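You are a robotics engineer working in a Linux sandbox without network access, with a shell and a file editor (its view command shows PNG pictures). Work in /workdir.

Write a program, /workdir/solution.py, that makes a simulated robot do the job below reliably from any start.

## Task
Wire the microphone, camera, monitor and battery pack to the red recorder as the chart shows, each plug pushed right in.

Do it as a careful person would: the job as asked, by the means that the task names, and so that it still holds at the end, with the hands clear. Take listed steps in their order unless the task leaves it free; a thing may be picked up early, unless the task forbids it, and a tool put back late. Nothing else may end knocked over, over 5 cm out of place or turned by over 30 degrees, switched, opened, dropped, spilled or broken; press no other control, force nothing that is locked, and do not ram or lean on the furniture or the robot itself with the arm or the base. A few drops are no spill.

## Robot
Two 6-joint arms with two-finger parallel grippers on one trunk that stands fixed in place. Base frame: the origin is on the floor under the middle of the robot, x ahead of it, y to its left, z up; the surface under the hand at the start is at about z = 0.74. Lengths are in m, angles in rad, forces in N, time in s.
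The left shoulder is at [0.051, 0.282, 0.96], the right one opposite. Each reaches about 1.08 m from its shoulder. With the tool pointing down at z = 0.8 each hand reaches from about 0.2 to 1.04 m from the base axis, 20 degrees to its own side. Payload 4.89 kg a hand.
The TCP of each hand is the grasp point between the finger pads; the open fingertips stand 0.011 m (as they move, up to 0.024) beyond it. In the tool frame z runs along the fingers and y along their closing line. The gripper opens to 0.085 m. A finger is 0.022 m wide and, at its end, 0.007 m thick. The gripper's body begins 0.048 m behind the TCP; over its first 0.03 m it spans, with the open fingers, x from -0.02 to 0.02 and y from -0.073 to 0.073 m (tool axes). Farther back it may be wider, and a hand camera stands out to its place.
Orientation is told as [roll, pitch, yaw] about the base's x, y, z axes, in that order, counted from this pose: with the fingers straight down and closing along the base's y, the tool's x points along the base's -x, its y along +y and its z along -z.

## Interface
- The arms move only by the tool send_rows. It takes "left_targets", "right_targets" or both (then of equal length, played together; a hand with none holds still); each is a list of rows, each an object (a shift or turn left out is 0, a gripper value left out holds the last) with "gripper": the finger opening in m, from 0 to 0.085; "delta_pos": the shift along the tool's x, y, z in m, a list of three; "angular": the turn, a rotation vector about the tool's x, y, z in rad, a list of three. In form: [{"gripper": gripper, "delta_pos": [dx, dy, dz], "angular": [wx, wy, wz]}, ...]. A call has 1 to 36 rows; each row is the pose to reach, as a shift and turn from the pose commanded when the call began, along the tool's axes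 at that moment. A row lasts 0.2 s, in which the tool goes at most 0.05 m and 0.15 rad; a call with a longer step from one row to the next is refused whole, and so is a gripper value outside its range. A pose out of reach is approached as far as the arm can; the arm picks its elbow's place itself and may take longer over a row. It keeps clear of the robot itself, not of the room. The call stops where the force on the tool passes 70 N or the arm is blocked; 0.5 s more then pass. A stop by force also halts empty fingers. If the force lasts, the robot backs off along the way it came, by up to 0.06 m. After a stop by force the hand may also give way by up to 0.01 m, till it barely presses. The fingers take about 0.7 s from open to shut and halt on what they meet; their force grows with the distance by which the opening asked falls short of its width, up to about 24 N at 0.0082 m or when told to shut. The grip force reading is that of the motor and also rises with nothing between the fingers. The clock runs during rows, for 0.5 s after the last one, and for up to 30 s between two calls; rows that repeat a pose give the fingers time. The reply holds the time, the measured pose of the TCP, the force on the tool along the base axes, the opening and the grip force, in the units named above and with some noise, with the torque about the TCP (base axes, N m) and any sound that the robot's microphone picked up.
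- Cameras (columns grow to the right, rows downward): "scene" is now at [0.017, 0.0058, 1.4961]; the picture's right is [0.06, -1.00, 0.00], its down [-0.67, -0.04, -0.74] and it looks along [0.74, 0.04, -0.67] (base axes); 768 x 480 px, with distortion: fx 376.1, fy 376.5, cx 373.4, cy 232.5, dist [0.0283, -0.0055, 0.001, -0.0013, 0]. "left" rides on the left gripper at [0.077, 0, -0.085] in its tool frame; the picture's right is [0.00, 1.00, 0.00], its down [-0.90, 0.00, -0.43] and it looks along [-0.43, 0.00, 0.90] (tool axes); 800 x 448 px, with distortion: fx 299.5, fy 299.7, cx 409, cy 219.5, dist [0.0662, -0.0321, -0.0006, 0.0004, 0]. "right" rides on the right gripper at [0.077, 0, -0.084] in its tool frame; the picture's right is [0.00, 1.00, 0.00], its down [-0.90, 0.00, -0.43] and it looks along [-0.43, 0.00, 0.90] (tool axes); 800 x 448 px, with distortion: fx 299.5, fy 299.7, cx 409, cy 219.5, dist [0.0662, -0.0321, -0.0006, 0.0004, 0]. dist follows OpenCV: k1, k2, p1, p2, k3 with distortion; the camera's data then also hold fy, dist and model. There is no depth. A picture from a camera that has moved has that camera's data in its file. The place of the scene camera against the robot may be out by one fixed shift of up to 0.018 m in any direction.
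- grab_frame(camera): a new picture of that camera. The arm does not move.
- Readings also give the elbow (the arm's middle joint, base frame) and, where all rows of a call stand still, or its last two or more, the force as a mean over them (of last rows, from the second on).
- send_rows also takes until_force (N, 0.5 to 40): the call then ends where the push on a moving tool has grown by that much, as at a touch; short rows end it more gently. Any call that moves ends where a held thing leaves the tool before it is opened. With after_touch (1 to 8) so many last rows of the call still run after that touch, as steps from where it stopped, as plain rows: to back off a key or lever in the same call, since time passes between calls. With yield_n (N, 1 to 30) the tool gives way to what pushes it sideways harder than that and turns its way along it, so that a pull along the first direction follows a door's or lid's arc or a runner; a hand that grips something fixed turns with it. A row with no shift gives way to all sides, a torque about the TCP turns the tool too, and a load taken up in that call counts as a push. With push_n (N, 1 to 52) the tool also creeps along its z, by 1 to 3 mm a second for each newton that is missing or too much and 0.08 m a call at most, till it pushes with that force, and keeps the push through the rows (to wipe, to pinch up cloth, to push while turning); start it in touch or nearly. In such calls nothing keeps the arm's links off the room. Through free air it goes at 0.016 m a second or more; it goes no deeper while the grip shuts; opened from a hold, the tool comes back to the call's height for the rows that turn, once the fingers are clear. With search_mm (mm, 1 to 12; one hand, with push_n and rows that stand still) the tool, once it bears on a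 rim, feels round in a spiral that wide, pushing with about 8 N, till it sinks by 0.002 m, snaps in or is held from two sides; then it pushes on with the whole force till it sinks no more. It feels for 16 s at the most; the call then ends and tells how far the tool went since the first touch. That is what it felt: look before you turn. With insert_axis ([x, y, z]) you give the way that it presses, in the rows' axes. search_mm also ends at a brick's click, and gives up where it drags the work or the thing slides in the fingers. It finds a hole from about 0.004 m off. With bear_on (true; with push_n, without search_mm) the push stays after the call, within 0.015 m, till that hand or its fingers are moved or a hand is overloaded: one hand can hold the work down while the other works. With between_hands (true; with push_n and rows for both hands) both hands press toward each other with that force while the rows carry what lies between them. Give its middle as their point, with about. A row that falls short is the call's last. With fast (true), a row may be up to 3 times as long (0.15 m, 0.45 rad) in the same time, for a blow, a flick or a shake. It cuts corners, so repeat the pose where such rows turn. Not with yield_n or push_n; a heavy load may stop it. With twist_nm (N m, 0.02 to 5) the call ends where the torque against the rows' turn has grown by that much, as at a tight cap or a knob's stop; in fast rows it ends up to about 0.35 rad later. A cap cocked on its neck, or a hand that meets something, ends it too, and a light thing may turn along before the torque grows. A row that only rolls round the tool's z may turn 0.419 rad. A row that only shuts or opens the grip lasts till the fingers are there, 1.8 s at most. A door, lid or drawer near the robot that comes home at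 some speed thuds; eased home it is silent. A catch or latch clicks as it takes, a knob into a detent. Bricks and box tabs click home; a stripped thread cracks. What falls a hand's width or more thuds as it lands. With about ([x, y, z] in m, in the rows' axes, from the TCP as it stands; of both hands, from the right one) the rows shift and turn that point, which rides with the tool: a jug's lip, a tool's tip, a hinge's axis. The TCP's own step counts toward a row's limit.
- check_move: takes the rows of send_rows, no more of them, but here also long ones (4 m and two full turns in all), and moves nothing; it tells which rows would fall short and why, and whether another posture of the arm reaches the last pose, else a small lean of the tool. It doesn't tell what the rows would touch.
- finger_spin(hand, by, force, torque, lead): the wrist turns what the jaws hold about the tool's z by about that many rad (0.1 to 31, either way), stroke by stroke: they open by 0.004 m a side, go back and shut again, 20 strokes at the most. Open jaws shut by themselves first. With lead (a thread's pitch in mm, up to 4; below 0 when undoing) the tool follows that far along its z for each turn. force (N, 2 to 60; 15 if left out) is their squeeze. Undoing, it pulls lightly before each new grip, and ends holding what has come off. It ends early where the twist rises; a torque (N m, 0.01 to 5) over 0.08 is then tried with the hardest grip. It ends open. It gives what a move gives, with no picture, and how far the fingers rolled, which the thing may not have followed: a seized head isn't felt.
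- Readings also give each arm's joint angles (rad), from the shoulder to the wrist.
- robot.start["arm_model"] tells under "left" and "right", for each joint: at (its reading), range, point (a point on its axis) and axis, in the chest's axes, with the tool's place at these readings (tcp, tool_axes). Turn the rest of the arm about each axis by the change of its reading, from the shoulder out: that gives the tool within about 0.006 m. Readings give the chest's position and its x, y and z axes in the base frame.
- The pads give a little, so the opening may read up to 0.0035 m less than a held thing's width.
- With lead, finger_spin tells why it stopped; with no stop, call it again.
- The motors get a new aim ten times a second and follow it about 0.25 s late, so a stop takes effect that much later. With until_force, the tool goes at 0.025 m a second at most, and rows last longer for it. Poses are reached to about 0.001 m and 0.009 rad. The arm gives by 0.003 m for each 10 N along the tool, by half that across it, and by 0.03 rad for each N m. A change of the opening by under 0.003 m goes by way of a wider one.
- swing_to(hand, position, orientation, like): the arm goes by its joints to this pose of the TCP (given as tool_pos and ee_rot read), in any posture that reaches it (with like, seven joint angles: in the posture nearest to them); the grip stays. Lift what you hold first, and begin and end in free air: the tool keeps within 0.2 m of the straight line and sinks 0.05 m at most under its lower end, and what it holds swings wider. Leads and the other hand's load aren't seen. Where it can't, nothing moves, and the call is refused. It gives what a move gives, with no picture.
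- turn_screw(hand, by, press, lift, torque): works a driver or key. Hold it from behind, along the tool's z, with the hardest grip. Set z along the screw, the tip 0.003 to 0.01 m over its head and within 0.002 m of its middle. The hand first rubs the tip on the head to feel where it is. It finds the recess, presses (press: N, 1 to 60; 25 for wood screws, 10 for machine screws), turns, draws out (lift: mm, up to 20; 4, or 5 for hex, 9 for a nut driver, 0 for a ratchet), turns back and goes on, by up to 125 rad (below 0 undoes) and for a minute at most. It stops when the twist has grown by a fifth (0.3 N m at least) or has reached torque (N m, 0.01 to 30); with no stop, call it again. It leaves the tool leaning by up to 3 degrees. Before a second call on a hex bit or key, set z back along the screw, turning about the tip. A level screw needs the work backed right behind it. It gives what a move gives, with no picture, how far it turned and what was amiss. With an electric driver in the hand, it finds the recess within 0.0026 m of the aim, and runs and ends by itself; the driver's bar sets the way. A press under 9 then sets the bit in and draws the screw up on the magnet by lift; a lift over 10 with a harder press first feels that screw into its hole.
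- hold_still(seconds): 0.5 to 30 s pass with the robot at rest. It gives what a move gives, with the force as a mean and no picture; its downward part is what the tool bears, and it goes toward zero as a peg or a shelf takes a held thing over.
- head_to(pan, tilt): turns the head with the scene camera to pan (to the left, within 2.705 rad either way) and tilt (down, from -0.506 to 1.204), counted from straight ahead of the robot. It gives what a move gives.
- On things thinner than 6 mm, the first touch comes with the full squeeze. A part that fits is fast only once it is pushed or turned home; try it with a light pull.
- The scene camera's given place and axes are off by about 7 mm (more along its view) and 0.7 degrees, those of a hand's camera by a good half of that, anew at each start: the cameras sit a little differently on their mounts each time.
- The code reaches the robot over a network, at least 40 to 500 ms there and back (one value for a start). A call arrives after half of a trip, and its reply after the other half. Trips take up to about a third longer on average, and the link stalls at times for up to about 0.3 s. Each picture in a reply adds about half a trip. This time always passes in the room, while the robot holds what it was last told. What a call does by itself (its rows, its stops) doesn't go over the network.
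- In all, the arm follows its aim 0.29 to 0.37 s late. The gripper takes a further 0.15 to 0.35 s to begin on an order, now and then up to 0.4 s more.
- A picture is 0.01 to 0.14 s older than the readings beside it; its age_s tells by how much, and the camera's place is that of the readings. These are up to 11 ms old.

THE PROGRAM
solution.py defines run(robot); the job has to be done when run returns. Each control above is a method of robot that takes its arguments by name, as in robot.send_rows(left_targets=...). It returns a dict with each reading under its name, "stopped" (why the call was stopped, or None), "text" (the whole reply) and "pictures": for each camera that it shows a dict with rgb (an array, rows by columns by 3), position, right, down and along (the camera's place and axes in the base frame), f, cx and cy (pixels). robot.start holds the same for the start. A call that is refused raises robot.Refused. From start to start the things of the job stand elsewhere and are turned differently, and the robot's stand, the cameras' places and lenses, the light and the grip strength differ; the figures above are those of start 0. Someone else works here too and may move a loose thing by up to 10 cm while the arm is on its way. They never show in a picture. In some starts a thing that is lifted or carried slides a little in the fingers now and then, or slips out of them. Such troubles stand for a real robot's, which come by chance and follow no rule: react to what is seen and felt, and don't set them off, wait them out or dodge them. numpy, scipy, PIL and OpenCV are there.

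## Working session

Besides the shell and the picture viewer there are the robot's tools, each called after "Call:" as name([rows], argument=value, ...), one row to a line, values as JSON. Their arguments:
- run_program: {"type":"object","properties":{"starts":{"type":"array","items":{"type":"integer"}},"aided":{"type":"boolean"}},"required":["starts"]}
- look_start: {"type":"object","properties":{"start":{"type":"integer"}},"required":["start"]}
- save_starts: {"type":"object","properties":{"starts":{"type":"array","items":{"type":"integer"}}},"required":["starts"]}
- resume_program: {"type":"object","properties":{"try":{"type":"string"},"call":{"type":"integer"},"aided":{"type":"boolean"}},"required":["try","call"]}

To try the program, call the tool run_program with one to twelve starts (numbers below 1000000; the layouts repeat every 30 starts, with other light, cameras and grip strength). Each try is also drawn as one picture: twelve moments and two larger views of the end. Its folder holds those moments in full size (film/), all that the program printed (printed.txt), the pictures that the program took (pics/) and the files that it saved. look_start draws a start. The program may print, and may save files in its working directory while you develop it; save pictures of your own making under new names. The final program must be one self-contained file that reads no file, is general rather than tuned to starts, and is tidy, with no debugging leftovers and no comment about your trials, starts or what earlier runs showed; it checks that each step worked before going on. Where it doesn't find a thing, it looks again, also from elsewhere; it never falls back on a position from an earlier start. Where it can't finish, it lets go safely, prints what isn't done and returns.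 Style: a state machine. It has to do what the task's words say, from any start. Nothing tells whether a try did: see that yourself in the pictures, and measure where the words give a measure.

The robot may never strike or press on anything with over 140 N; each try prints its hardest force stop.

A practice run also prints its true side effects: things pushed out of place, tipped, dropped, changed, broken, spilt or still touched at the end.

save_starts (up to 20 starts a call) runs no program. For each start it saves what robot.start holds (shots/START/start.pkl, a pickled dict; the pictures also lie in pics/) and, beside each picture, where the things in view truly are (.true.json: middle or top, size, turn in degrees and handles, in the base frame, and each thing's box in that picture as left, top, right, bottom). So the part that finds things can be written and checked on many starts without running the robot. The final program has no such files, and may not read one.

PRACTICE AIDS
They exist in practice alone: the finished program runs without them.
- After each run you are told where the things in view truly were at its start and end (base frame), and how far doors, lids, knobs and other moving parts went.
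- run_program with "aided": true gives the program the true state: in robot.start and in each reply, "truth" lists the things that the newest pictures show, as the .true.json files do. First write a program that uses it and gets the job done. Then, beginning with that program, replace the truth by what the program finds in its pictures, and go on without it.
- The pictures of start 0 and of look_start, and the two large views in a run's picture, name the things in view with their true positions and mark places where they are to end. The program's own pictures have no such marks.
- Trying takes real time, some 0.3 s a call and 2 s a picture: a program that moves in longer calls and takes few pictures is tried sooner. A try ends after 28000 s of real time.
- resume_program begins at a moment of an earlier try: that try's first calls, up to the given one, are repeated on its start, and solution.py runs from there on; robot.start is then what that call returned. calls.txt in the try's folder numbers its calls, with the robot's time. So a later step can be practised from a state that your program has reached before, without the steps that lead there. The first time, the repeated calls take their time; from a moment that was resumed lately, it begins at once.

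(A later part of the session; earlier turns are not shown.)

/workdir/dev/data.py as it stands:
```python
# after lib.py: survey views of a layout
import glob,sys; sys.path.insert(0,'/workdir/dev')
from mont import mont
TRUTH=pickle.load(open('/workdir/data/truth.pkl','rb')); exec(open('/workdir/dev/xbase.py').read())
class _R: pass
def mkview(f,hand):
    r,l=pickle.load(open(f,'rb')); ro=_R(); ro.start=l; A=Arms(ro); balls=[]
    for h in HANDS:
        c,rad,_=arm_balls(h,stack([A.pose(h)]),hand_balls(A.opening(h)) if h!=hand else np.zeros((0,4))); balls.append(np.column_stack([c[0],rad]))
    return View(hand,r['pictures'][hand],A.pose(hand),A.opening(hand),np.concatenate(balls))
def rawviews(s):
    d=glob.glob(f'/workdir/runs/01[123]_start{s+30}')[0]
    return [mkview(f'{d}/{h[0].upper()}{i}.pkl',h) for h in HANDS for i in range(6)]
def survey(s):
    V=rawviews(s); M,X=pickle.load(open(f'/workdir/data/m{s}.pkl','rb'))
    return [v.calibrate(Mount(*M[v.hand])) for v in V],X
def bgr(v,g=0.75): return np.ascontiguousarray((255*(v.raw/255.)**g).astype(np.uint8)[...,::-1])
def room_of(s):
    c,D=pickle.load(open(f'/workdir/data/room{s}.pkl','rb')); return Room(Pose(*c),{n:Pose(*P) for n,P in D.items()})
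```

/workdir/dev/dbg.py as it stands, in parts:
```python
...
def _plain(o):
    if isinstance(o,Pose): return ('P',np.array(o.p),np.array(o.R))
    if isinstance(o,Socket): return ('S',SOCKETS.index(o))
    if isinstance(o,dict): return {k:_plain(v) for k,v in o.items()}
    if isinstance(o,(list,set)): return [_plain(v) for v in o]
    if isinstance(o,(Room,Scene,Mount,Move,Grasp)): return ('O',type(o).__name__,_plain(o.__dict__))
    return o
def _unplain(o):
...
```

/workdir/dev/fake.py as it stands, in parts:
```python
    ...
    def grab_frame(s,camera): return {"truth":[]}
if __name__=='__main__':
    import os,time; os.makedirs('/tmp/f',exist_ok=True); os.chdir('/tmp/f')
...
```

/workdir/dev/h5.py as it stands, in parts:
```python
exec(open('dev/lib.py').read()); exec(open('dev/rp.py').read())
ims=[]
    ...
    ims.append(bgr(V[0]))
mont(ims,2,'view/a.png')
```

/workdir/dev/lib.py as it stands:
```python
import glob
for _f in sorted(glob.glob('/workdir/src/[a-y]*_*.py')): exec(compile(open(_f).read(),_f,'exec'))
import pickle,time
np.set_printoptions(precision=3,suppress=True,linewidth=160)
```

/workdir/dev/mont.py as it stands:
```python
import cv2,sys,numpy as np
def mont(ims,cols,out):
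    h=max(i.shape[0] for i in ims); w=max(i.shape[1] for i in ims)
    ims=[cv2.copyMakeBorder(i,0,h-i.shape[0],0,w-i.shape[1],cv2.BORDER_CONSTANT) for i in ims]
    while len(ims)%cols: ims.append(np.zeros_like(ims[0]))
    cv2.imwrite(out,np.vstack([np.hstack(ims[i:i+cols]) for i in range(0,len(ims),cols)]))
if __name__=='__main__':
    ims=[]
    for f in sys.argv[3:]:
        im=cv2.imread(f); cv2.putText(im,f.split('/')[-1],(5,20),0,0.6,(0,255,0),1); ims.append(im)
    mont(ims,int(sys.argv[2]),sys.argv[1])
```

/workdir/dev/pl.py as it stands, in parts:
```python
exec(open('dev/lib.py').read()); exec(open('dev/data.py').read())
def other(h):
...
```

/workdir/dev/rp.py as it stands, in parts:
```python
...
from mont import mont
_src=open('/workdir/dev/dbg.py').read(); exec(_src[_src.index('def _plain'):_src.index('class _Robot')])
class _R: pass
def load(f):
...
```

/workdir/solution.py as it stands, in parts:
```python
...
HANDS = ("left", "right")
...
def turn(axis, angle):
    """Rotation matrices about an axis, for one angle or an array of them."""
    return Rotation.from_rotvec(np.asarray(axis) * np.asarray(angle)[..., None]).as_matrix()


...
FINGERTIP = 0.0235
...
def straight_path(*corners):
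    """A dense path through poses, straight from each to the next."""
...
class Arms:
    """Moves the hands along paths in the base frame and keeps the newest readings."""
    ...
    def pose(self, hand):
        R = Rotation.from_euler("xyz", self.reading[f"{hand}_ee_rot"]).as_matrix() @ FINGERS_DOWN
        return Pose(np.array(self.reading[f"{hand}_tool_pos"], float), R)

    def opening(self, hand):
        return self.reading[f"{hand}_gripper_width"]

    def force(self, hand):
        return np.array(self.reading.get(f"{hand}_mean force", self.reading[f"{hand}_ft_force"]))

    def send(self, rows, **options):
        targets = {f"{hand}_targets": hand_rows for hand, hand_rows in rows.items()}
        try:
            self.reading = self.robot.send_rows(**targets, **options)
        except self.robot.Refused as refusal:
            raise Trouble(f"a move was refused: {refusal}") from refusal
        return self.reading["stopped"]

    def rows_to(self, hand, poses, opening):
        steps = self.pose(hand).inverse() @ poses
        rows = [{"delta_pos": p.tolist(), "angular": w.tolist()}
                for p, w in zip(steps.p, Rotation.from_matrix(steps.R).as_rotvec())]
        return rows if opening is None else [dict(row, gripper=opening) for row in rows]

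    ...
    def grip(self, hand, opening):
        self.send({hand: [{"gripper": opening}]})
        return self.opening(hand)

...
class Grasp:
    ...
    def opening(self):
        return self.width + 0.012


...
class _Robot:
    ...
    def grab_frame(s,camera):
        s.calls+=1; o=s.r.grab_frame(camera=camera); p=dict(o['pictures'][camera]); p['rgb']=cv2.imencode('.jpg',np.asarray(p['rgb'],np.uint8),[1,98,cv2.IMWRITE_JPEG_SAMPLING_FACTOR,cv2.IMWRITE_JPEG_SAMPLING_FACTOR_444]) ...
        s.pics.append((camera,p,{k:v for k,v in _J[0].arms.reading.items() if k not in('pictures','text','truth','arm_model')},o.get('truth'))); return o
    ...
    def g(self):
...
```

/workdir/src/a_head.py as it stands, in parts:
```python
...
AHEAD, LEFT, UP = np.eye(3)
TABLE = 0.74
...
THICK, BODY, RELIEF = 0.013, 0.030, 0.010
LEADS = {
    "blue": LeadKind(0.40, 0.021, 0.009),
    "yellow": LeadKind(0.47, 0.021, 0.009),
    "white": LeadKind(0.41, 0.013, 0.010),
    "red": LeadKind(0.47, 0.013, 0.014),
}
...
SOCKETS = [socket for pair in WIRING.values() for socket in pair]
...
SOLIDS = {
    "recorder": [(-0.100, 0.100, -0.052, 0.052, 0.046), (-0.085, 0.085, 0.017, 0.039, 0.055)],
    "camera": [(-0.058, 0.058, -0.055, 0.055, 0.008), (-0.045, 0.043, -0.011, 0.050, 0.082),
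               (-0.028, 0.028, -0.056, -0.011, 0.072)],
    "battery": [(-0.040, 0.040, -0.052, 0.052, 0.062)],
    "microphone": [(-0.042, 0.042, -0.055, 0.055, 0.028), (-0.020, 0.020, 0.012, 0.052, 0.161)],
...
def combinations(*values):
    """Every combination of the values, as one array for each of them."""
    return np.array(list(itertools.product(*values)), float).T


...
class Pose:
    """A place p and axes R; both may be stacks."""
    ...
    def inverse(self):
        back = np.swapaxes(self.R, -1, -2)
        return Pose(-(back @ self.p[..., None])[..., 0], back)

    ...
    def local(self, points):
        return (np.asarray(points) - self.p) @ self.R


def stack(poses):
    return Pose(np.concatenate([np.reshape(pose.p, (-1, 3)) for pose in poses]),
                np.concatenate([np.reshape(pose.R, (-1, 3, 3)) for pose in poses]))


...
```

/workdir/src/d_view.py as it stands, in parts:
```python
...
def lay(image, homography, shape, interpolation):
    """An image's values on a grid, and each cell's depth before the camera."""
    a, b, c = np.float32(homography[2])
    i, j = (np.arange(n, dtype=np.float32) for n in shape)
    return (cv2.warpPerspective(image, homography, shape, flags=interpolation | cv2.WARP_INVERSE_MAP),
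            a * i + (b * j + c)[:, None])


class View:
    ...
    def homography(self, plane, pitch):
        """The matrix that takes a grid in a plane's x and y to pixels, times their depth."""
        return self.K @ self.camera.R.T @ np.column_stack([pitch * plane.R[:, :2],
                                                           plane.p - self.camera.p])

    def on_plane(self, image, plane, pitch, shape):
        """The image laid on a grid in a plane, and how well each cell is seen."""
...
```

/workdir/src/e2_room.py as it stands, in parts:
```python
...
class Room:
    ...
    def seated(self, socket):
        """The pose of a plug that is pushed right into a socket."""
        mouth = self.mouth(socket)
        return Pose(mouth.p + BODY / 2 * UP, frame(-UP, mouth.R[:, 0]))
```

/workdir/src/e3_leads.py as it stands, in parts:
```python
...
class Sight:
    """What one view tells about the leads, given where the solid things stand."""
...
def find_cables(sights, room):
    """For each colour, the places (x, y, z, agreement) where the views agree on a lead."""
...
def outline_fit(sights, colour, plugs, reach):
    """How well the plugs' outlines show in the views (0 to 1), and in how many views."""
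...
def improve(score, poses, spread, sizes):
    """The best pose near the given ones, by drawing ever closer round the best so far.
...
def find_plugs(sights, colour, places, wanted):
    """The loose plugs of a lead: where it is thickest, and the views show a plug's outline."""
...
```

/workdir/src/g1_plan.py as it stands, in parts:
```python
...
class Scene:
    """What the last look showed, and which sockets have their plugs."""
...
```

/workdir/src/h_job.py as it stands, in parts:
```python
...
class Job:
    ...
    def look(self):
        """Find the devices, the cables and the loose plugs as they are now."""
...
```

```bash
cd /workdir; cat > dev/o3.py <<'E'
exec(open('dev/lib.py').read()); exec(open('dev/data.py').read())
def ortho(V,room,pitch=0.0012):
    x0,y0=room.chart.p[:2]; plane=Pose(np.array([x0+0.12,y0+0.45,TABLE+0.003]),np.column_stack([-LEFT,-AHEAD,UP])); shape=(int(0.9/pitch)//1,int(0.42/pitch)); tot=0;W=1e-9
    for v in V:
        S=Sight(v,room); laid,w=v.on_plane(v.rgb,plane,pitch,shape); free,d=lay(S.depth,v.homography(plane,pitch),shape,cv2.INTER_NEAREST)
        w=(w*np.where(d<free,1,0.01))**2; tot=tot+laid*w[...,None]; W=W+w
    return np.ascontiguousarray(np.uint8(255*np.clip(tot/W[...,None]/255,0,1)**0.75)[...,::-1])
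if __name__=='__main__':
  ims=[]
  for s in map(int,sys.argv[1:]):
    V,X=survey(s); im=ortho(V,room_of(s)); cv2.putText(im,str(s),(5,20),0,0.7,(0,255,0),2); ims.append(im)
  mont(ims,2,'view/a.png')
E
python3 dev/o3.py 2 6 8 9 13 29 26 10
```

```text
(no output)
```

View /workdir/view/a.png

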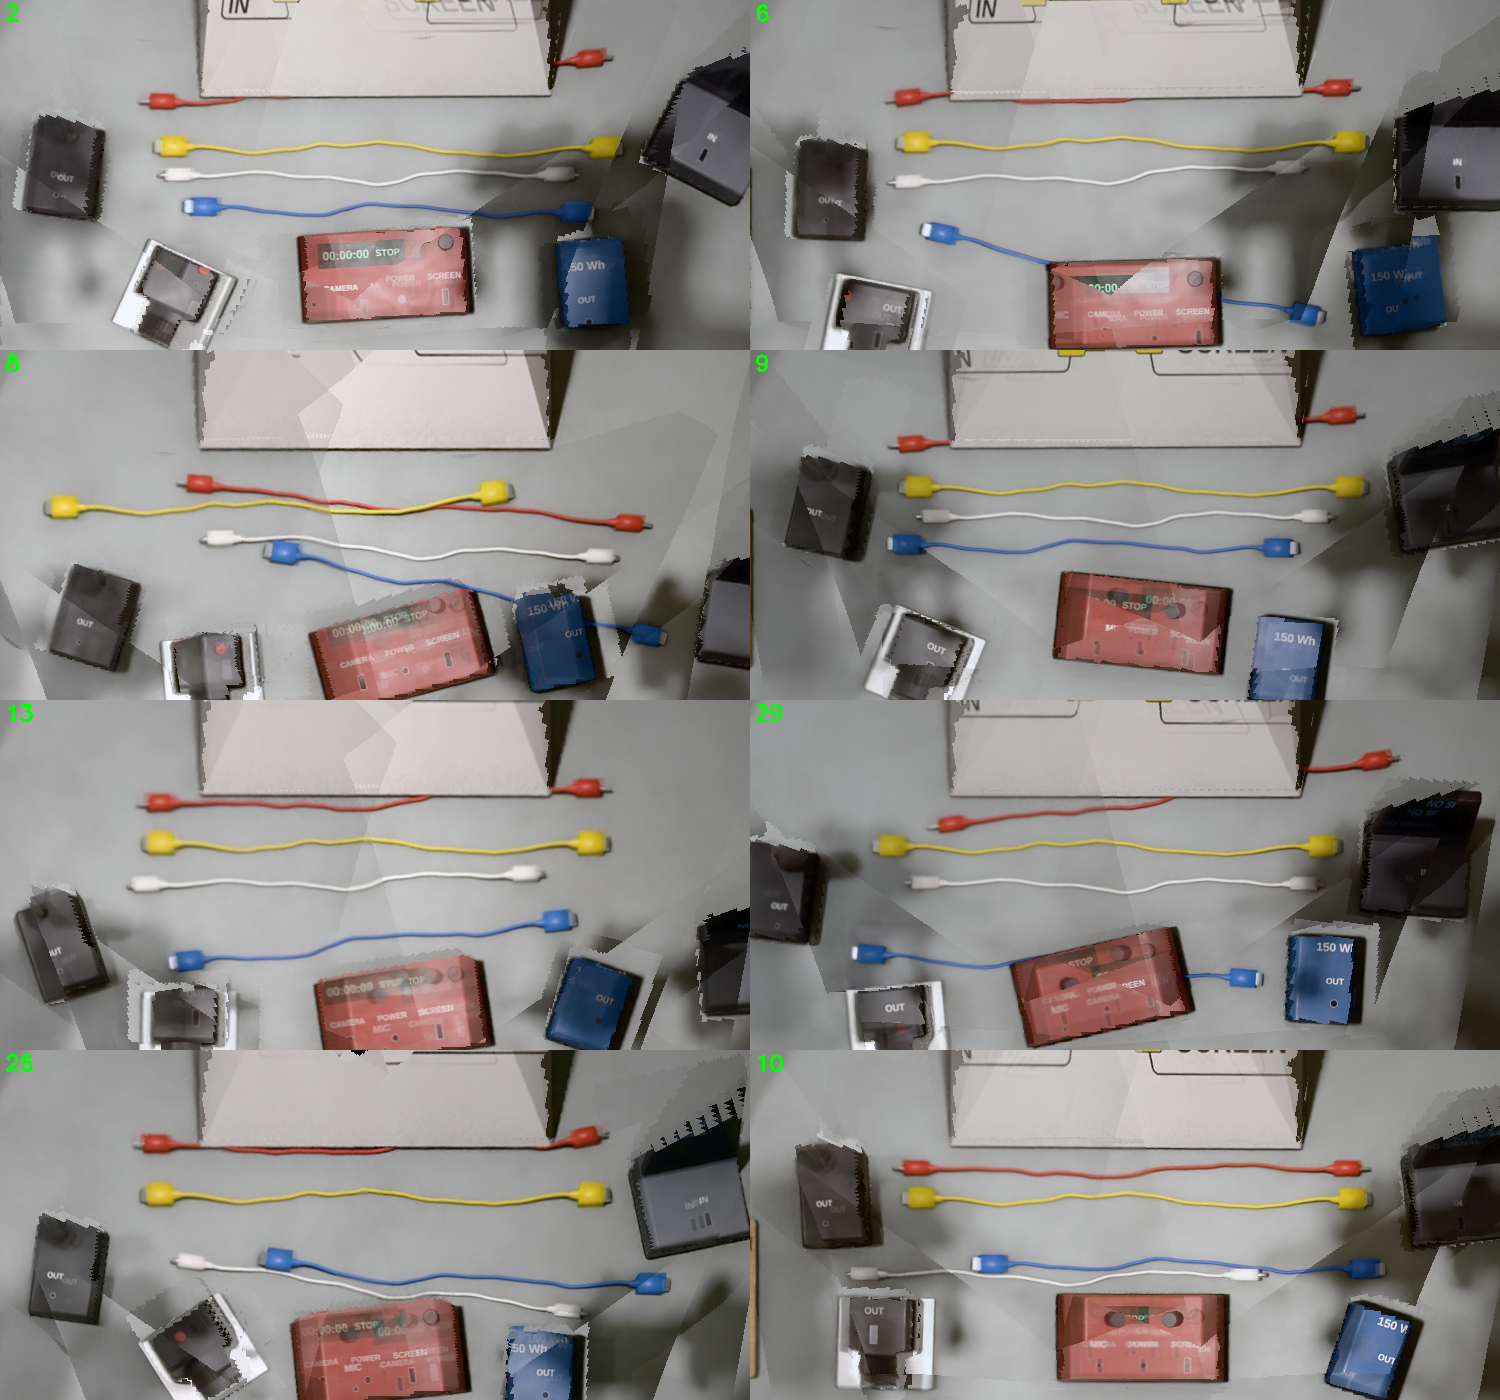

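```bash
cd /workdir; cat > dev/mkscene.py <<'E'
# scenes of all layouts from the survey views, cached
exec(open('dev/lib.py').read()); exec(open('dev/data.py').read()); 
_src=open('/workdir/dev/dbg.py').read(); exec(_src[_src.index('def _plain'):_src.index('class _Robot')])
for s in map(int,sys.argv[1:]):
    V,X=survey(s); sc=Scene(room_of(s)); sights=[Sight(v,sc.room) for v in V]
    for colour,places in find_cables(sights,sc.room).items():
        sc.cables[colour]=places[places[:,3]>0.7,:3]; sc.loose[colour]=find_plugs(sights,colour,places,2)
    ch=sc.room.chart; plane=ch@Pose(np.array([-0.21,-0.12,0.002]),np.eye(3)); tot=0;W=1e-3
    for S in sights:
        v=S.view; shape=(420,124); laid,w=v.on_plane(S.tints['red'],plane,0.001,shape); free,d=lay(S.depth,v.homography(plane,0.001),shape,cv2.INTER_NEAREST)
        w=w*(d<free); tot=tot+laid*w; W=W+w
    pickle.dump((_plain(sc),tot/W),open(f'data/scene{s}.pkl','wb'))
E
(python3 dev/mkscene.py $(seq 0 14) & python3 dev/mkscene.py $(seq 15 29); wait) 2>&1 | tail -5
cat > dev/f1.py <<'E'
exec(open('dev/lib.py').read()); exec(open('dev/rp.py').read())
for s in range(30):
    sc,prof=pickle.load(open(f'data/scene{s}.pkl','rb')); sc=_unplain(sc); ch=sc.room.chart; o=[]
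    for p in sorted(sc.loose['red'],key=lambda p:-p.p[1]):
        q=ch.inverse()@p; r=q.p-0.025*q.R[:,2]; o.append(f'({1000*q.p[0]:5.0f},{1000*r[1]:4.0f},{np.degrees(np.arcsin(q.R[1,2])):3.0f})')
    pr=prof.max(0).reshape(-1,14).mean(1); line=''.join('#' if x>0.8 else '+' if x>0.45 else '.' for x in pr)
    c=ch.local(sc.cables['red']); l2=''.join('#' if (abs(c[:,0]-u)<0.007).any() else '.' for u in np.arange(-0.203,0.21,0.014))
    u=[]
    for col in ('blue','white'):
      if len(sc.loose[col])==2:
        a,b=sc.loose[col]; L=a.p+np.linspace(0,1,100)[:,None]*(b.p-a.p); far=cKDTree(sc.cables[col]).query(L)[0]
        for n,P in sc.room.devices.items():
            u0,u1,v0,v1,_=SOLIDS[n][0]; q=P.local(L); dep=np.minimum(u1-abs(q[:,0]),v1-abs(q[:,1]))
            if dep.max()>-0.003: u.append(f'{col} {n} d{1000*dep.max():.0f} far{1000*far[dep>-0.02].max():.0f}')
    print(f'{s:2d}',*o,line,l2,[len(sc.loose[c]) for c in LEADS if len(sc.loose[c])!=2] or '',*u)
E
python3 dev/f1.py
```

```text
 0 ( -256, -24, -0) (  259,  -9,  3) ############################## ##############################  blue recorder d-1 far11
 1 ( -279, -26,  1) (  237, -22,  2) ############################## ############################## 
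 2 ( -255,  -5,  2) (  256,  44,  7) ####..#+...................... ##............................ 
 3 ( -341,   9,  9) (  171, -38, -4) #############################. #############################. 
 4 ( -259,   5, 13) (  258, -20,  0) ############################## ############################## 
 5 ( -261, -12,  0) (  255, -12,  2) ############################## ############################## 
 6 ( -260,   7, -4) (  253,   8,  2) .....###########.............. ####...#.#.####............###  blue recorder d34 far108
 7 ( -326, -64, -0) (  187, -48,  4) ############################## ############################## 
 8 ( -211, -46,  7) (  303, -89, -3) ###############+....########## ###############.....##########  blue recorder d4 far22 blue battery d20 far67
 9 ( -256,   8, -3) (  259,  35,  7) .............................. ##..........................## 
10 ( -250, -26,  0) (  266, -21,  3) ############################## ############################## 
11 ( -258,   7, -2) (  257,  30,  8) .............................. ###.......................#### 
12 ( -359,  41, 11) (  147, -36, -7) ....#######################... .....######################... 
13 ( -258,  -6,  0) (  255,  10,  3) ####################.......... ###################........### 
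14 ( -256, -13, -0) (  258,  10, -4) ######################........ #####################......### 
15 ( -256,   3,  4) (  257, -15, -1) ############################## ############################## 
16 ( -250,  -8, -2) (  261,  30,  8) ###############+.............. ##############..............## 
17 ( -266,  17,  3) (  251,  23,  3) .............................. ##.........................### 
18 ( -244, -35, -3) (  271,  -3,  6) ############################## ############################## 
19 ( -257,  16,  3) (  259,   7, -2) ............###............... ##....................##....## 
20 ( -249, -28, -2) (  266, -11,  4) ############################## ############################## 
21 ( -256,   9, -0) (  260,  24,  4) .............................. ##..........................## 
22 ( -325,  -6,  3) (  190, -21, -1) ############################## ############################## 
23 ( -255,  19,  1) (  255,  -4, -2) ....#############..........+## ###..#........#............###  blue recorder d8 far22
24 ( -255,  20,  9) (  256, -11,  6) ...........#####+........+#### ##.......................##### 
25 ( -193, -37, -0) (  312,  21, -3) ##########################.... #########################...## 
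26 ( -262,   4, -0) (  252,   8, 13) ..###############...........+# ##########..#.#............### 
27 ( -262, -10, -2) (  253,  16,  4) ################.............. ################...........### 
28 ( -280, -16,  2) (  235, -23, -0) ############################## ##############################  blue recorder d3 far49
29 ( -208, -28, -7) (  300,  41, 11) ###################........... ###################..........#  blue recorder d44 far93
```

```bash
cd /workdir; cat > dev/x7.py <<'E'
def run(robot):
    A=Arms(robot); h=min(HANDS,key=lambda h:A.pose(h).p[2]); P=A.pose(h); down=(P.R.T@-UP).tolist()
    def say(n): r=A.reading; print(n,(1000*(A.pose(h).p-P.p)).round(1),A.force(h).round(1),round(A.opening(h),4),r.get('heard'),str(r['stopped'])[:70]); return 'snap' in str(r.get('heard'))
    A.send({h:[{}]*6},push_n=22,insert_axis=down)
    if say('push22'): return
    Q=A.pose(h); pivot=Q.p+FINGERTIP*Q.R[:,2]-0.02*UP
    t=np.linspace(0,1,25)[1:]; amp=0.09*np.sin(np.pi*t)**0.5
    R=Rotation.from_rotvec(amp[:,None]*np.column_stack([np.cos(4*np.pi*t),np.sin(4*np.pi*t),np.sin(6*np.pi*t)])).as_matrix()
    W=Pose(pivot+R@(Q.p-pivot),R@Q.R)
    for part in np.array_split(np.arange(24),1):
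        A.send({h:A.rows_to(h,W[part],None)+[{}]},push_n=22,insert_axis=down)
        if say('wiggle'): return
    A.send({h:[{}]*6},push_n=34,insert_axis=down)
    say('push34')
E
cat src/[a-y]*_*.py dev/x7.py > solution.py
```

```text
(no output)
```

Call:
resume_program(try="020_start3", call=43)

```text
start 3: the program ran to its end; ended at 106 s after 3 calls; force stops 0; side effects: blue lead b is still touched; picture: runs/021_start3/film.png
truly, at the start (base frame, m): red lead middle [0.933, -0.024, 0.743]; red plug middle [0.961, 0.234, 0.746], turned -6.0 degrees; red plug middle [0.904, -0.282, 0.746], turned -6.0 degrees; blue lead middle [0.82, -0.125, 0.743]; blue plug middle [0.82, 0.097, 0.746], turned 0.0 degrees; blue plug middle [0.82, -0.347, 0.746], turned 0.0 degrees; white lead middle [0.855, -0.105, 0.743]; white plug middle [0.855, 0.123, 0.746], turned 0.0 degrees; white plug middle [0.855, -0.333, 0.746], turned 0.0 degrees; yellow lead middle [0.89, -0.115, 0.743]; yellow plug middle [0.89, 0.142, 0.746], turned 0.0 degrees; yellow plug middle [0.89, -0.372, 0.746], turned 0.0 degrees; camera middle [0.721, 0.158, 0.781], turned -103.0 degrees; battery pack middle [0.72, -0.383, 0.771], turned -55.0 degrees; thumb nut middle [0.715, 0.38, 0.753], turned -90.0 degrees; microphone middle [0.873, 0.267, 0.82], turned -96.0 degrees
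truly, at the end (base frame, m): red lead middle [0.933, -0.024, 0.743]; red plug middle [0.961, 0.234, 0.746], turned -6.0 degrees; red plug middle [0.904, -0.282, 0.746], turned -6.0 degrees; blue lead middle [0.715, 0.024, 0.812]; blue plug middle [0.831, 0.157, 0.746], turned -39.0 degrees; blue plug middle [0.688, -0.087, 0.802], turned 5.0 degrees; white lead middle [0.855, -0.105, 0.743]; white plug middle [0.855, 0.123, 0.746], turned 0.0 degrees; white plug middle [0.855, -0.333, 0.746], turned 0.0 degrees; yellow lead middle [0.89, -0.115, 0.743]; yellow plug middle [0.89, 0.142, 0.746], turned 0.0 degrees; yellow plug middle [0.89, -0.372, 0.746], turned 0.0 degrees; recorder middle [0.717, -0.106, 0.767], turned -85.0 degrees; camera middle [0.721, 0.158, 0.781], turned -103.0 degrees; battery pack middle [0.72, -0.383, 0.771], turned -55.0 degrees; thumb nut middle [0.715, 0.38, 0.753], turned -90.0 degrees
push22 [ 0.  -0.5 -0.5] [-4.6 -0.4 18.3] 0.0212 None None
wiggle [ 0.3  0.7 -2.8] [-5.2 -0.3 22.1] 0.0212 None None
push34 [ 0.2  0.6 -4.8] [-7.2  1.  30.4] 0.0207 None None
```

Call:
resume_program(try="020_start0", call=66)

```text
start 0: the program ran to its end; ended at 170 s after 3 calls; force stops 0; side effects: blue lead b is still touched; picture: runs/022_start0/film.png
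truly, at the start (base frame, m): red lead middle [0.925, -0.005, 0.743]; red plug middle [0.925, 0.255, 0.746], turned 0.0 degrees; red plug middle [0.925, -0.265, 0.746], turned 0.0 degrees; blue lead middle [0.804, 0.003, 0.743]; blue plug middle [0.789, 0.225, 0.746], turned 4.0 degrees; blue plug middle [0.82, -0.219, 0.746], turned 4.0 degrees; white lead middle [0.855, -0.005, 0.743]; white plug middle [0.855, 0.223, 0.746], turned 0.0 degrees; white plug middle [0.855, -0.233, 0.746], turned 0.0 degrees; yellow lead middle [0.891, -0.006, 0.743]; yellow plug middle [0.893, 0.252, 0.746], turned 0.0 degrees; yellow plug middle [0.89, -0.263, 0.746], turned 0.0 degrees; camera middle [0.676, 0.225, 0.781], turned -109.0 degrees; battery pack middle [0.721, -0.269, 0.771], turned -97.0 degrees; microphone middle [0.815, 0.376, 0.82], turned -97.0 degrees; recorder middle [0.734, -0.029, 0.768], turned -99.0 degrees
truly, at the end (base frame, m): red lead middle [0.925, -0.005, 0.743]; red plug middle [0.925, 0.255, 0.746], turned 0.0 degrees; red plug middle [0.925, -0.265, 0.746], turned 0.0 degrees; blue lead middle [0.727, 0.117, 0.917]; blue plug middle [0.681, 0.209, 0.836], turned -19.0 degrees; blue plug middle [0.709, -0.006, 0.804], turned -10.0 degrees; white lead middle [0.855, -0.005, 0.743]; white plug middle [0.855, 0.223, 0.746], turned 0.0 degrees; white plug middle [0.855, -0.233, 0.746], turned 0.0 degrees; yellow lead middle [0.891, -0.006, 0.743]; yellow plug middle [0.893, 0.252, 0.746], turned 0.0 degrees; yellow plug middle [0.89, -0.263, 0.746], turned 0.0 degrees; recorder middle [0.733, -0.028, 0.767], turned -98.0 degrees; camera middle [0.676, 0.225, 0.781], turned -109.0 degrees; battery pack middle [0.721, -0.269, 0.771], turned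 -97.0 degrees; wiring chart middle [1.04, -0.007, 0.873], turned -92.0 degrees
push22 [ 0.9  0.7 -0.7] [-3.7 -0.  19.6] 0.021 None None
wiggle [ 1.8  1.  -2.9] [ 1.3  0.8 20.8] 0.021 None None
push34 [  2.5   4.3 -17.4] [ 0.4  8.  23.1] 0.0213 None None
```

```bash
cd /workdir; cat > dev/x7.py <<'E'
MODE='rock'
def run(robot):
    A=Arms(robot); h=min(HANDS,key=lambda h:A.pose(h).p[2]); P=A.pose(h); down=(P.R.T@-UP).tolist()
    print('z',P.R[:,2].round(2),'y',P.R[:,1].round(2),[k for k in robot.start if 'left' not in k and 'right' not in k])
    def say(n):
        r=A.reading; Q=A.pose(h); g=robot.grab_frame(camera=h); t=min([t for t in g['truth'] if 'plug' in t['name']],key=lambda t:np.linalg.norm(t['centre']-Q.p))
        c=Q.p+FINGERTIP*Q.R[:,2]-0.02*UP; F=A.force(h); T=np.array(r[h+'_ft_torque'])+np.cross(Q.p-c,F)
        print(n,(1000*(Q.p-P.p)).round(1),F.round(1),'T',T.round(2),round(A.opening(h),4),r.get('heard'),g.get('heard'),str(r['stopped'])[:30],t['centre'],t['tilt'],t['yaw']); return 'snap' in str(r.get('heard'))
    say('start')
    if MODE=='regrip':
        w=A.opening(h); A.grip(h,w+0.006); say('open'); A.grip(h,0); say('shut')
    A.send({h:[{}]*6},push_n=18,insert_axis=down)
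    if say('push18'): return
    Q=A.pose(h); pivot=Q.p+FINGERTIP*Q.R[:,2]-0.02*UP
    for a in (0.08,0.16,0,-0.08,-0.16,0):
        R=turn(Q.R[:,1],a); now=A.pose(h); dz=(now.p+FINGERTIP*now.R[:,2]-0.02*UP-pivot)[2]
        W=Pose(pivot+R@(Q.p-pivot)+dz*UP,R@Q.R); path=straight_path(now,W)[np.array([10,20,30,40,40,40])]
        A.send({h:A.rows_to(h,path,None)},push_n=18,insert_axis=(now.R.T@-UP).tolist())
        if say(f'rock{a}'): return
E
cat src/[a-y]*_*.py dev/x7.py > solution.py
```

```text
(no output)
```

Call:
resume_program(try="020_start3", call=43, aided=true)

```text
start 3: the program ran to its end; ended at 111 s after 15 calls; force stops 0; side effects: blue lead b is still touched; picture: runs/023_start3/film.png
truly, at the start (base frame, m): red lead middle [0.933, -0.024, 0.743]; red plug middle [0.961, 0.234, 0.746], turned -6.0 degrees; red plug middle [0.904, -0.282, 0.746], turned -6.0 degrees; blue lead middle [0.82, -0.125, 0.743]; blue plug middle [0.82, 0.097, 0.746], turned 0.0 degrees; blue plug middle [0.82, -0.347, 0.746], turned 0.0 degrees; white lead middle [0.855, -0.105, 0.743]; white plug middle [0.855, 0.123, 0.746], turned 0.0 degrees; white plug middle [0.855, -0.333, 0.746], turned 0.0 degrees; yellow lead middle [0.89, -0.115, 0.743]; yellow plug middle [0.89, 0.142, 0.746], turned 0.0 degrees; yellow plug middle [0.89, -0.372, 0.746], turned 0.0 degrees; camera middle [0.721, 0.158, 0.781], turned -103.0 degrees; battery pack middle [0.72, -0.383, 0.771], turned -55.0 degrees; thumb nut middle [0.715, 0.38, 0.753], turned -90.0 degrees; microphone middle [0.873, 0.267, 0.82], turned -96.0 degrees
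truly, at the end (base frame, m): red lead middle [0.933, -0.024, 0.743]; red plug middle [0.961, 0.234, 0.746], turned -6.0 degrees; red plug middle [0.904, -0.282, 0.746], turned -6.0 degrees; blue lead middle [0.716, 0.022, 0.813]; blue plug middle [0.831, 0.157, 0.746], turned -39.0 degrees; blue plug middle [0.688, -0.088, 0.802], turned 5.0 degrees; white lead middle [0.855, -0.105, 0.743]; white plug middle [0.855, 0.123, 0.746], turned 0.0 degrees; white plug middle [0.855, -0.333, 0.746], turned 0.0 degrees; yellow lead middle [0.89, -0.115, 0.743]; yellow plug middle [0.89, 0.142, 0.746], turned 0.0 degrees; yellow plug middle [0.89, -0.372, 0.746], turned 0.0 degrees; recorder middle [0.717, -0.106, 0.767], turned -85.0 degrees; camera middle [0.721, 0.158, 0.781], turned -103.0 degrees; battery pack middle [0.72, -0.383, 0.771], turned -55.0 degrees; thumb nut middle [0.715, 0.38, 0.753], turned -90.0 degrees
z [-0.05  0.74 -0.67] y [-1.   -0.07  0.  ] ['stopped', 'text', 'clock', 'chest position', 'chest axes', 'head pan, tilt', 'heard', 'truth', 'pictures', 'arm_model']
start [0. 0. 0.] [-0.  -1.   7.7] T [-0.09 -0.1  -0.05] 0.0212 snap None stopped in row 5 (right hand): [0.688, -0.088, 0.802] 6 6.0
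push18 [ 0.  -0.4 -0.4] [-3.8 -0.3 14.8] T [ 0.08 -0.1  -0.01] 0.0212 None None None [0.688, -0.088, 0.802] 7 6.0
rock0.08 [0.1 2.6 1.3] [-4.8 -0.6 19.2] T [ 0.07 -0.11  0.02] 0.0212 None None None [0.688, -0.086, 0.802] 2 6.0
rock0.16 [-0.4  5.   2.5] [-6.2 -2.4 19. ] T [ 0.25 -0.11  0.04] 0.0212 None None None [0.688, -0.085, 0.802] 2 6.0
rock0 [ 0.3  0.4 -0.5] [-3.6  0.1 16.6] T [-0.1  -0.14  0.03] 0.0212 None None None [0.688, -0.088, 0.802] 6 6.0
rock-0.08 [ 0.3 -2.5 -2.3] [-4.   2.4 17.9] T [-0.14 -0.15 -0.03] 0.0212 None None None [0.688, -0.089, 0.802] 10 6.0
rock-0.16 [ 0.6 -5.  -4. ] [-3.2  3.8 16.5] T [-0.14 -0.11 -0.09] 0.0212 None None None [0.688, -0.091, 0.802] 15 5.0
rock0 [ 0.  -0.5 -0.9] [-1.2  5.  19.7] T [ 0.03 -0.07  0.01] 0.0212 None None None [0.688, -0.088, 0.802] 7 5.0
```

Call:
resume_program(try="020_start0", call=66, aided=true)

```text
start 0: the program ran to its end; ended at 176 s after 15 calls; force stops 0; side effects: blue lead b is still touched; picture: runs/024_start0/film.png
truly, at the start (base frame, m): red lead middle [0.925, -0.005, 0.743]; red plug middle [0.925, 0.255, 0.746], turned 0.0 degrees; red plug middle [0.925, -0.265, 0.746], turned 0.0 degrees; blue lead middle [0.804, 0.003, 0.743]; blue plug middle [0.789, 0.225, 0.746], turned 4.0 degrees; blue plug middle [0.82, -0.219, 0.746], turned 4.0 degrees; white lead middle [0.855, -0.005, 0.743]; white plug middle [0.855, 0.223, 0.746], turned 0.0 degrees; white plug middle [0.855, -0.233, 0.746], turned 0.0 degrees; yellow lead middle [0.891, -0.006, 0.743]; yellow plug middle [0.893, 0.252, 0.746], turned 0.0 degrees; yellow plug middle [0.89, -0.263, 0.746], turned 0.0 degrees; camera middle [0.676, 0.225, 0.781], turned -109.0 degrees; battery pack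 middle [0.721, -0.269, 0.771], turned -97.0 degrees; microphone middle [0.815, 0.376, 0.82], turned -97.0 degrees; recorder middle [0.734, -0.029, 0.768], turned -99.0 degrees
truly, at the end (base frame, m): red lead middle [0.925, -0.005, 0.743]; red plug middle [0.925, 0.255, 0.746], turned 0.0 degrees; blue lead middle [0.706, 0.096, 0.93]; blue plug middle [0.706, -0.012, 0.81], turned -9.0 degrees; white lead middle [0.855, -0.005, 0.743]; white plug middle [0.855, 0.223, 0.746], turned 0.0 degrees; white plug middle [0.855, -0.233, 0.746], turned 0.0 degrees; yellow lead middle [0.891, -0.006, 0.743]; yellow plug middle [0.893, 0.252, 0.746], turned 0.0 degrees; yellow plug middle [0.89, -0.263, 0.746], turned 0.0 degrees; recorder middle [0.733, -0.028, 0.767], turned -98.0 degrees; camera middle [0.676, 0.225, 0.781], turned -109.0 degrees; battery pack middle [0.721, -0.269, 0.771], turned -97.0 degrees; wiring chart middle [1.04, -0.007, 0.873], turned -92.0 degrees; monitor middle [0.878, -0.394, 0.795], turned -92.0 degrees; microphone middle [0.815, 0.376, 0.82], turned -97.0 degrees
z [ 0.09  0.7  -0.71] y [-0.99  0.14  0.  ] ['stopped', 'text', 'clock', 'chest position', 'chest axes', 'head pan, tilt', 'truth', 'pictures', 'arm_model']
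start [0. 0. 0.] [ 0.5 -0.1  7.8] T [-0.17  0.22  0.03] 0.0212 None None None [0.706, -0.012, 0.81] 11 -8.0
push18 [ 0.5  0.2 -0.3] [-3.4 -1.4 16.1] T [-0.14  0.03 -0.05] 0.0208 None None None [0.707, -0.012, 0.81] 11 -9.0
rock0.08 [ 1.7  3.4 -0.3] [-2.3  2.  18.8] T [-0.21  0.04 -0.03] 0.0208 None None None [0.707, -0.011, 0.81] 16 -9.0
rock0.16 [2.  7.3 0.1] [-0.1  3.2 18.1] T [-0.25  0.08  0.03] 0.0208 None None None [0.708, -0.009, 0.809] 21 -9.0
rock0 [ 1.3 -0.6 -0.5] [ 0.6  2.6 18.4] T [-0.17 -0.    0.  ] 0.0208 None None None [0.707, -0.013, 0.81] 12 -9.0
rock-0.08 [ 0.1 -3.7 -1. ] [ 4.3 -2.5 17. ] T [-0.18 -0.02  0.01] 0.0208 None None None [0.706, -0.015, 0.81] 7 -9.0
rock-0.16 [-0.8 -6.3 -2. ] [ 2.1 -4.5 17. ] T [-0.15  0.    0.01] 0.0213 None None None [0.706, -0.016, 0.81] 4 -9.0
rock0 [ 0.3  0.9 -0.7] [ 1.1 -0.7 19.8] T [-0.25 -0.04  0.03] 0.0213 None None None [0.706, -0.012, 0.81] 13 -9.0
```

```bash
cd /workdir; cat > dev/c1.py <<'E'
exec(open('dev/lib.py').read()); exec(open('dev/rp.py').read())
res=[]
for r in sys.argv[1:]:
  F=sorted(glob.glob(f'runs/020_start{r}/*look.pkl'))
  for f in F[2::3][:6]+F[-1:]:
    b,a,V=load(f); sc=a['scene']; T=[t for v in V for t in v.truth]; S=[Sight(v,sc.room) for v in V[:6]]
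    for i,s in enumerate(SOCKETS):
        P=sc.room.seated(s); c=[t for t in T if t['name']==s.colour+' plug' and np.hypot(*(t['centre']-P.p)[:2])<0.012 and t['centre'][2]>P.p[2]-0.01]
        tr=1000*(c[0]['centre'][2]-P.p[2]+(LEADS[s.colour].tip-RELIEF)/2) if c else None
        sp=np.radians((0,) if LEADS[s.colour].flat else (0,30,60)); z,w=combinations(np.arange(0,0.009,0.002),sp)
        st=Pose(P.p+np.outer(z,UP),P.R@turn(UP,w))
        def score(Q,size): 
            tip=Q.p+0.02*Q.R[...,2]-P.p
            return outline_fit(S,s.colour,Q,0.0012+0.002*size)[0]-(np.hypot(tip[:,0],tip[:,1])/0.01)**2-0.5*(1+Q.R[:,2,2])*10*0.3
        Q=improve(score,st,(0.001,0.001,0.002,0.06,0.06,0.1),(0.6,0.4,0.3,0.2)); (fit,),(n,)=outline_fit(S,s.colour,stack([Q]),0.0018)
        res.append((i,tr,fit,n,1000*(Q.p[2]-P.p[2])))
pickle.dump(res,open(f'/tmp/c1_{sys.argv[1]}.pkl','wb'))
E
(python3 dev/c1.py 0 1 3 & python3 dev/c1.py 5 20 22; wait); python3 - <<'E'
import pickle,numpy as np
R=pickle.load(open('/tmp/c1_0.pkl','rb'))+pickle.load(open('/tmp/c1_5.pkl','rb'))
for i in range(8):
    A=[r for r in R if r[0]==i and r[1] is None]; B=[r for r in R if r[0]==i and r[1] is not None]
    print(i,'absent fit max %.2f n min %.1f'%(max(r[2] for r in A),min(r[3] for r in A)),'| present fit min %.2f med %.2f n min %.1f'%(min(r[2] for r in B),np.median([r[2] for r in B]),min(r[3] for r in B)))
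    print('    ',' '.join('%.1f:%.1f'%(r[1],r[4]) for r in sorted(B,key=lambda r:r[1])))
E
```

```text
0 absent fit max 0.28 n min 4.0 | present fit min 0.76 med 0.82 n min 3.8
     1.0:2.7 1.0:2.2 1.0:2.0 1.0:3.3 1.0:3.1 1.0:3.6 1.0:2.1 1.0:5.8 1.0:2.3 1.0:4.1 1.0:1.2 2.0:3.7 5.0:4.5 5.0:4.6 5.0:6.0 5.0:6.9 5.0:5.6 5.0:6.2 5.0:6.3
1 absent fit max 0.09 n min 3.6 | present fit min 0.64 med 0.69 n min 2.4
     1.0:-0.2 1.0:0.6 1.0:1.7 1.0:1.1 1.0:1.0 1.0:1.6 1.0:1.2 1.0:0.4 1.0:0.5 1.0:1.9 1.0:0.3 1.0:1.3 1.0:0.9 1.0:0.1 1.0:-0.0 1.0:0.7 2.0:0.1 2.0:0.5 2.0:2.7 2.0:0.9 2.0:0.9 2.0:3.0 2.0:3.6
2 absent fit max 0.25 n min 3.4 | present fit min 0.72 med 0.78 n min 3.4
     1.0:0.0 1.0:0.2 1.0:0.2 1.0:1.8 1.0:1.6 1.0:1.5 1.0:2.1 1.0:2.5 1.0:2.5 1.0:1.0 1.0:2.0 1.0:1.7 1.0:2.0 1.0:1.1 1.0:1.2 1.0:1.1 1.0:0.6 1.0:1.4 1.0:1.0 2.0:1.9 2.0:1.6 2.0:2.2 2.0:1.8 2.0:2.5
3 absent fit max 0.07 n min 4.1 | present fit min 0.52 med 0.64 n min 4.2
     1.0:0.3 1.0:0.4 1.0:0.9 1.0:0.9 1.0:1.8 1.0:2.1 1.0:1.5 1.0:1.7 1.0:0.5 1.0:2.5 5.0:6.3 5.0:6.2
4 absent fit max 0.23 n min 3.7 | present fit min 0.49 med 0.69 n min 3.5
     0.5:8.4 0.5:6.1 0.5:5.6 0.5:7.3 0.5:8.2 0.5:7.9 0.5:7.5 0.5:9.7 0.5:6.7 0.5:6.1 1.5:4.2 1.5:6.8 1.5:3.8 1.5:3.8 1.5:10.1 1.5:4.5 1.5:4.0 1.5:6.6 1.5:10.2
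5 absent fit max 0.31 n min 2.9 | present fit min 0.53 med 0.80 n min 2.6
     0.5:2.4 0.5:3.2 0.5:3.2 0.5:5.5 0.5:4.9 0.5:2.8 0.5:3.9 0.5:1.8 0.5:0.0 1.5:5.1 1.5:2.4 1.5:0.1 1.5:3.8 1.5:4.8
6 absent fit max 0.23 n min 0.2 | present fit min 0.28 med 0.37 n min 0.4
     0.5:5.8 0.5:5.8 0.5:6.9 0.5:4.9 0.5:8.0 0.5:6.7 0.5:6.6 0.5:6.9 0.5:8.1 0.5:6.8 0.5:10.5 2.5:8.3
7 absent fit max 0.07 n min 2.6 | present fit min 0.58 med 0.66 n min 2.7
     0.5:-0.1 0.5:-0.1 0.5:1.0 0.5:2.2 0.5:2.5 5.5:4.4 5.5:4.9 5.5:4.4 5.5:4.0
```

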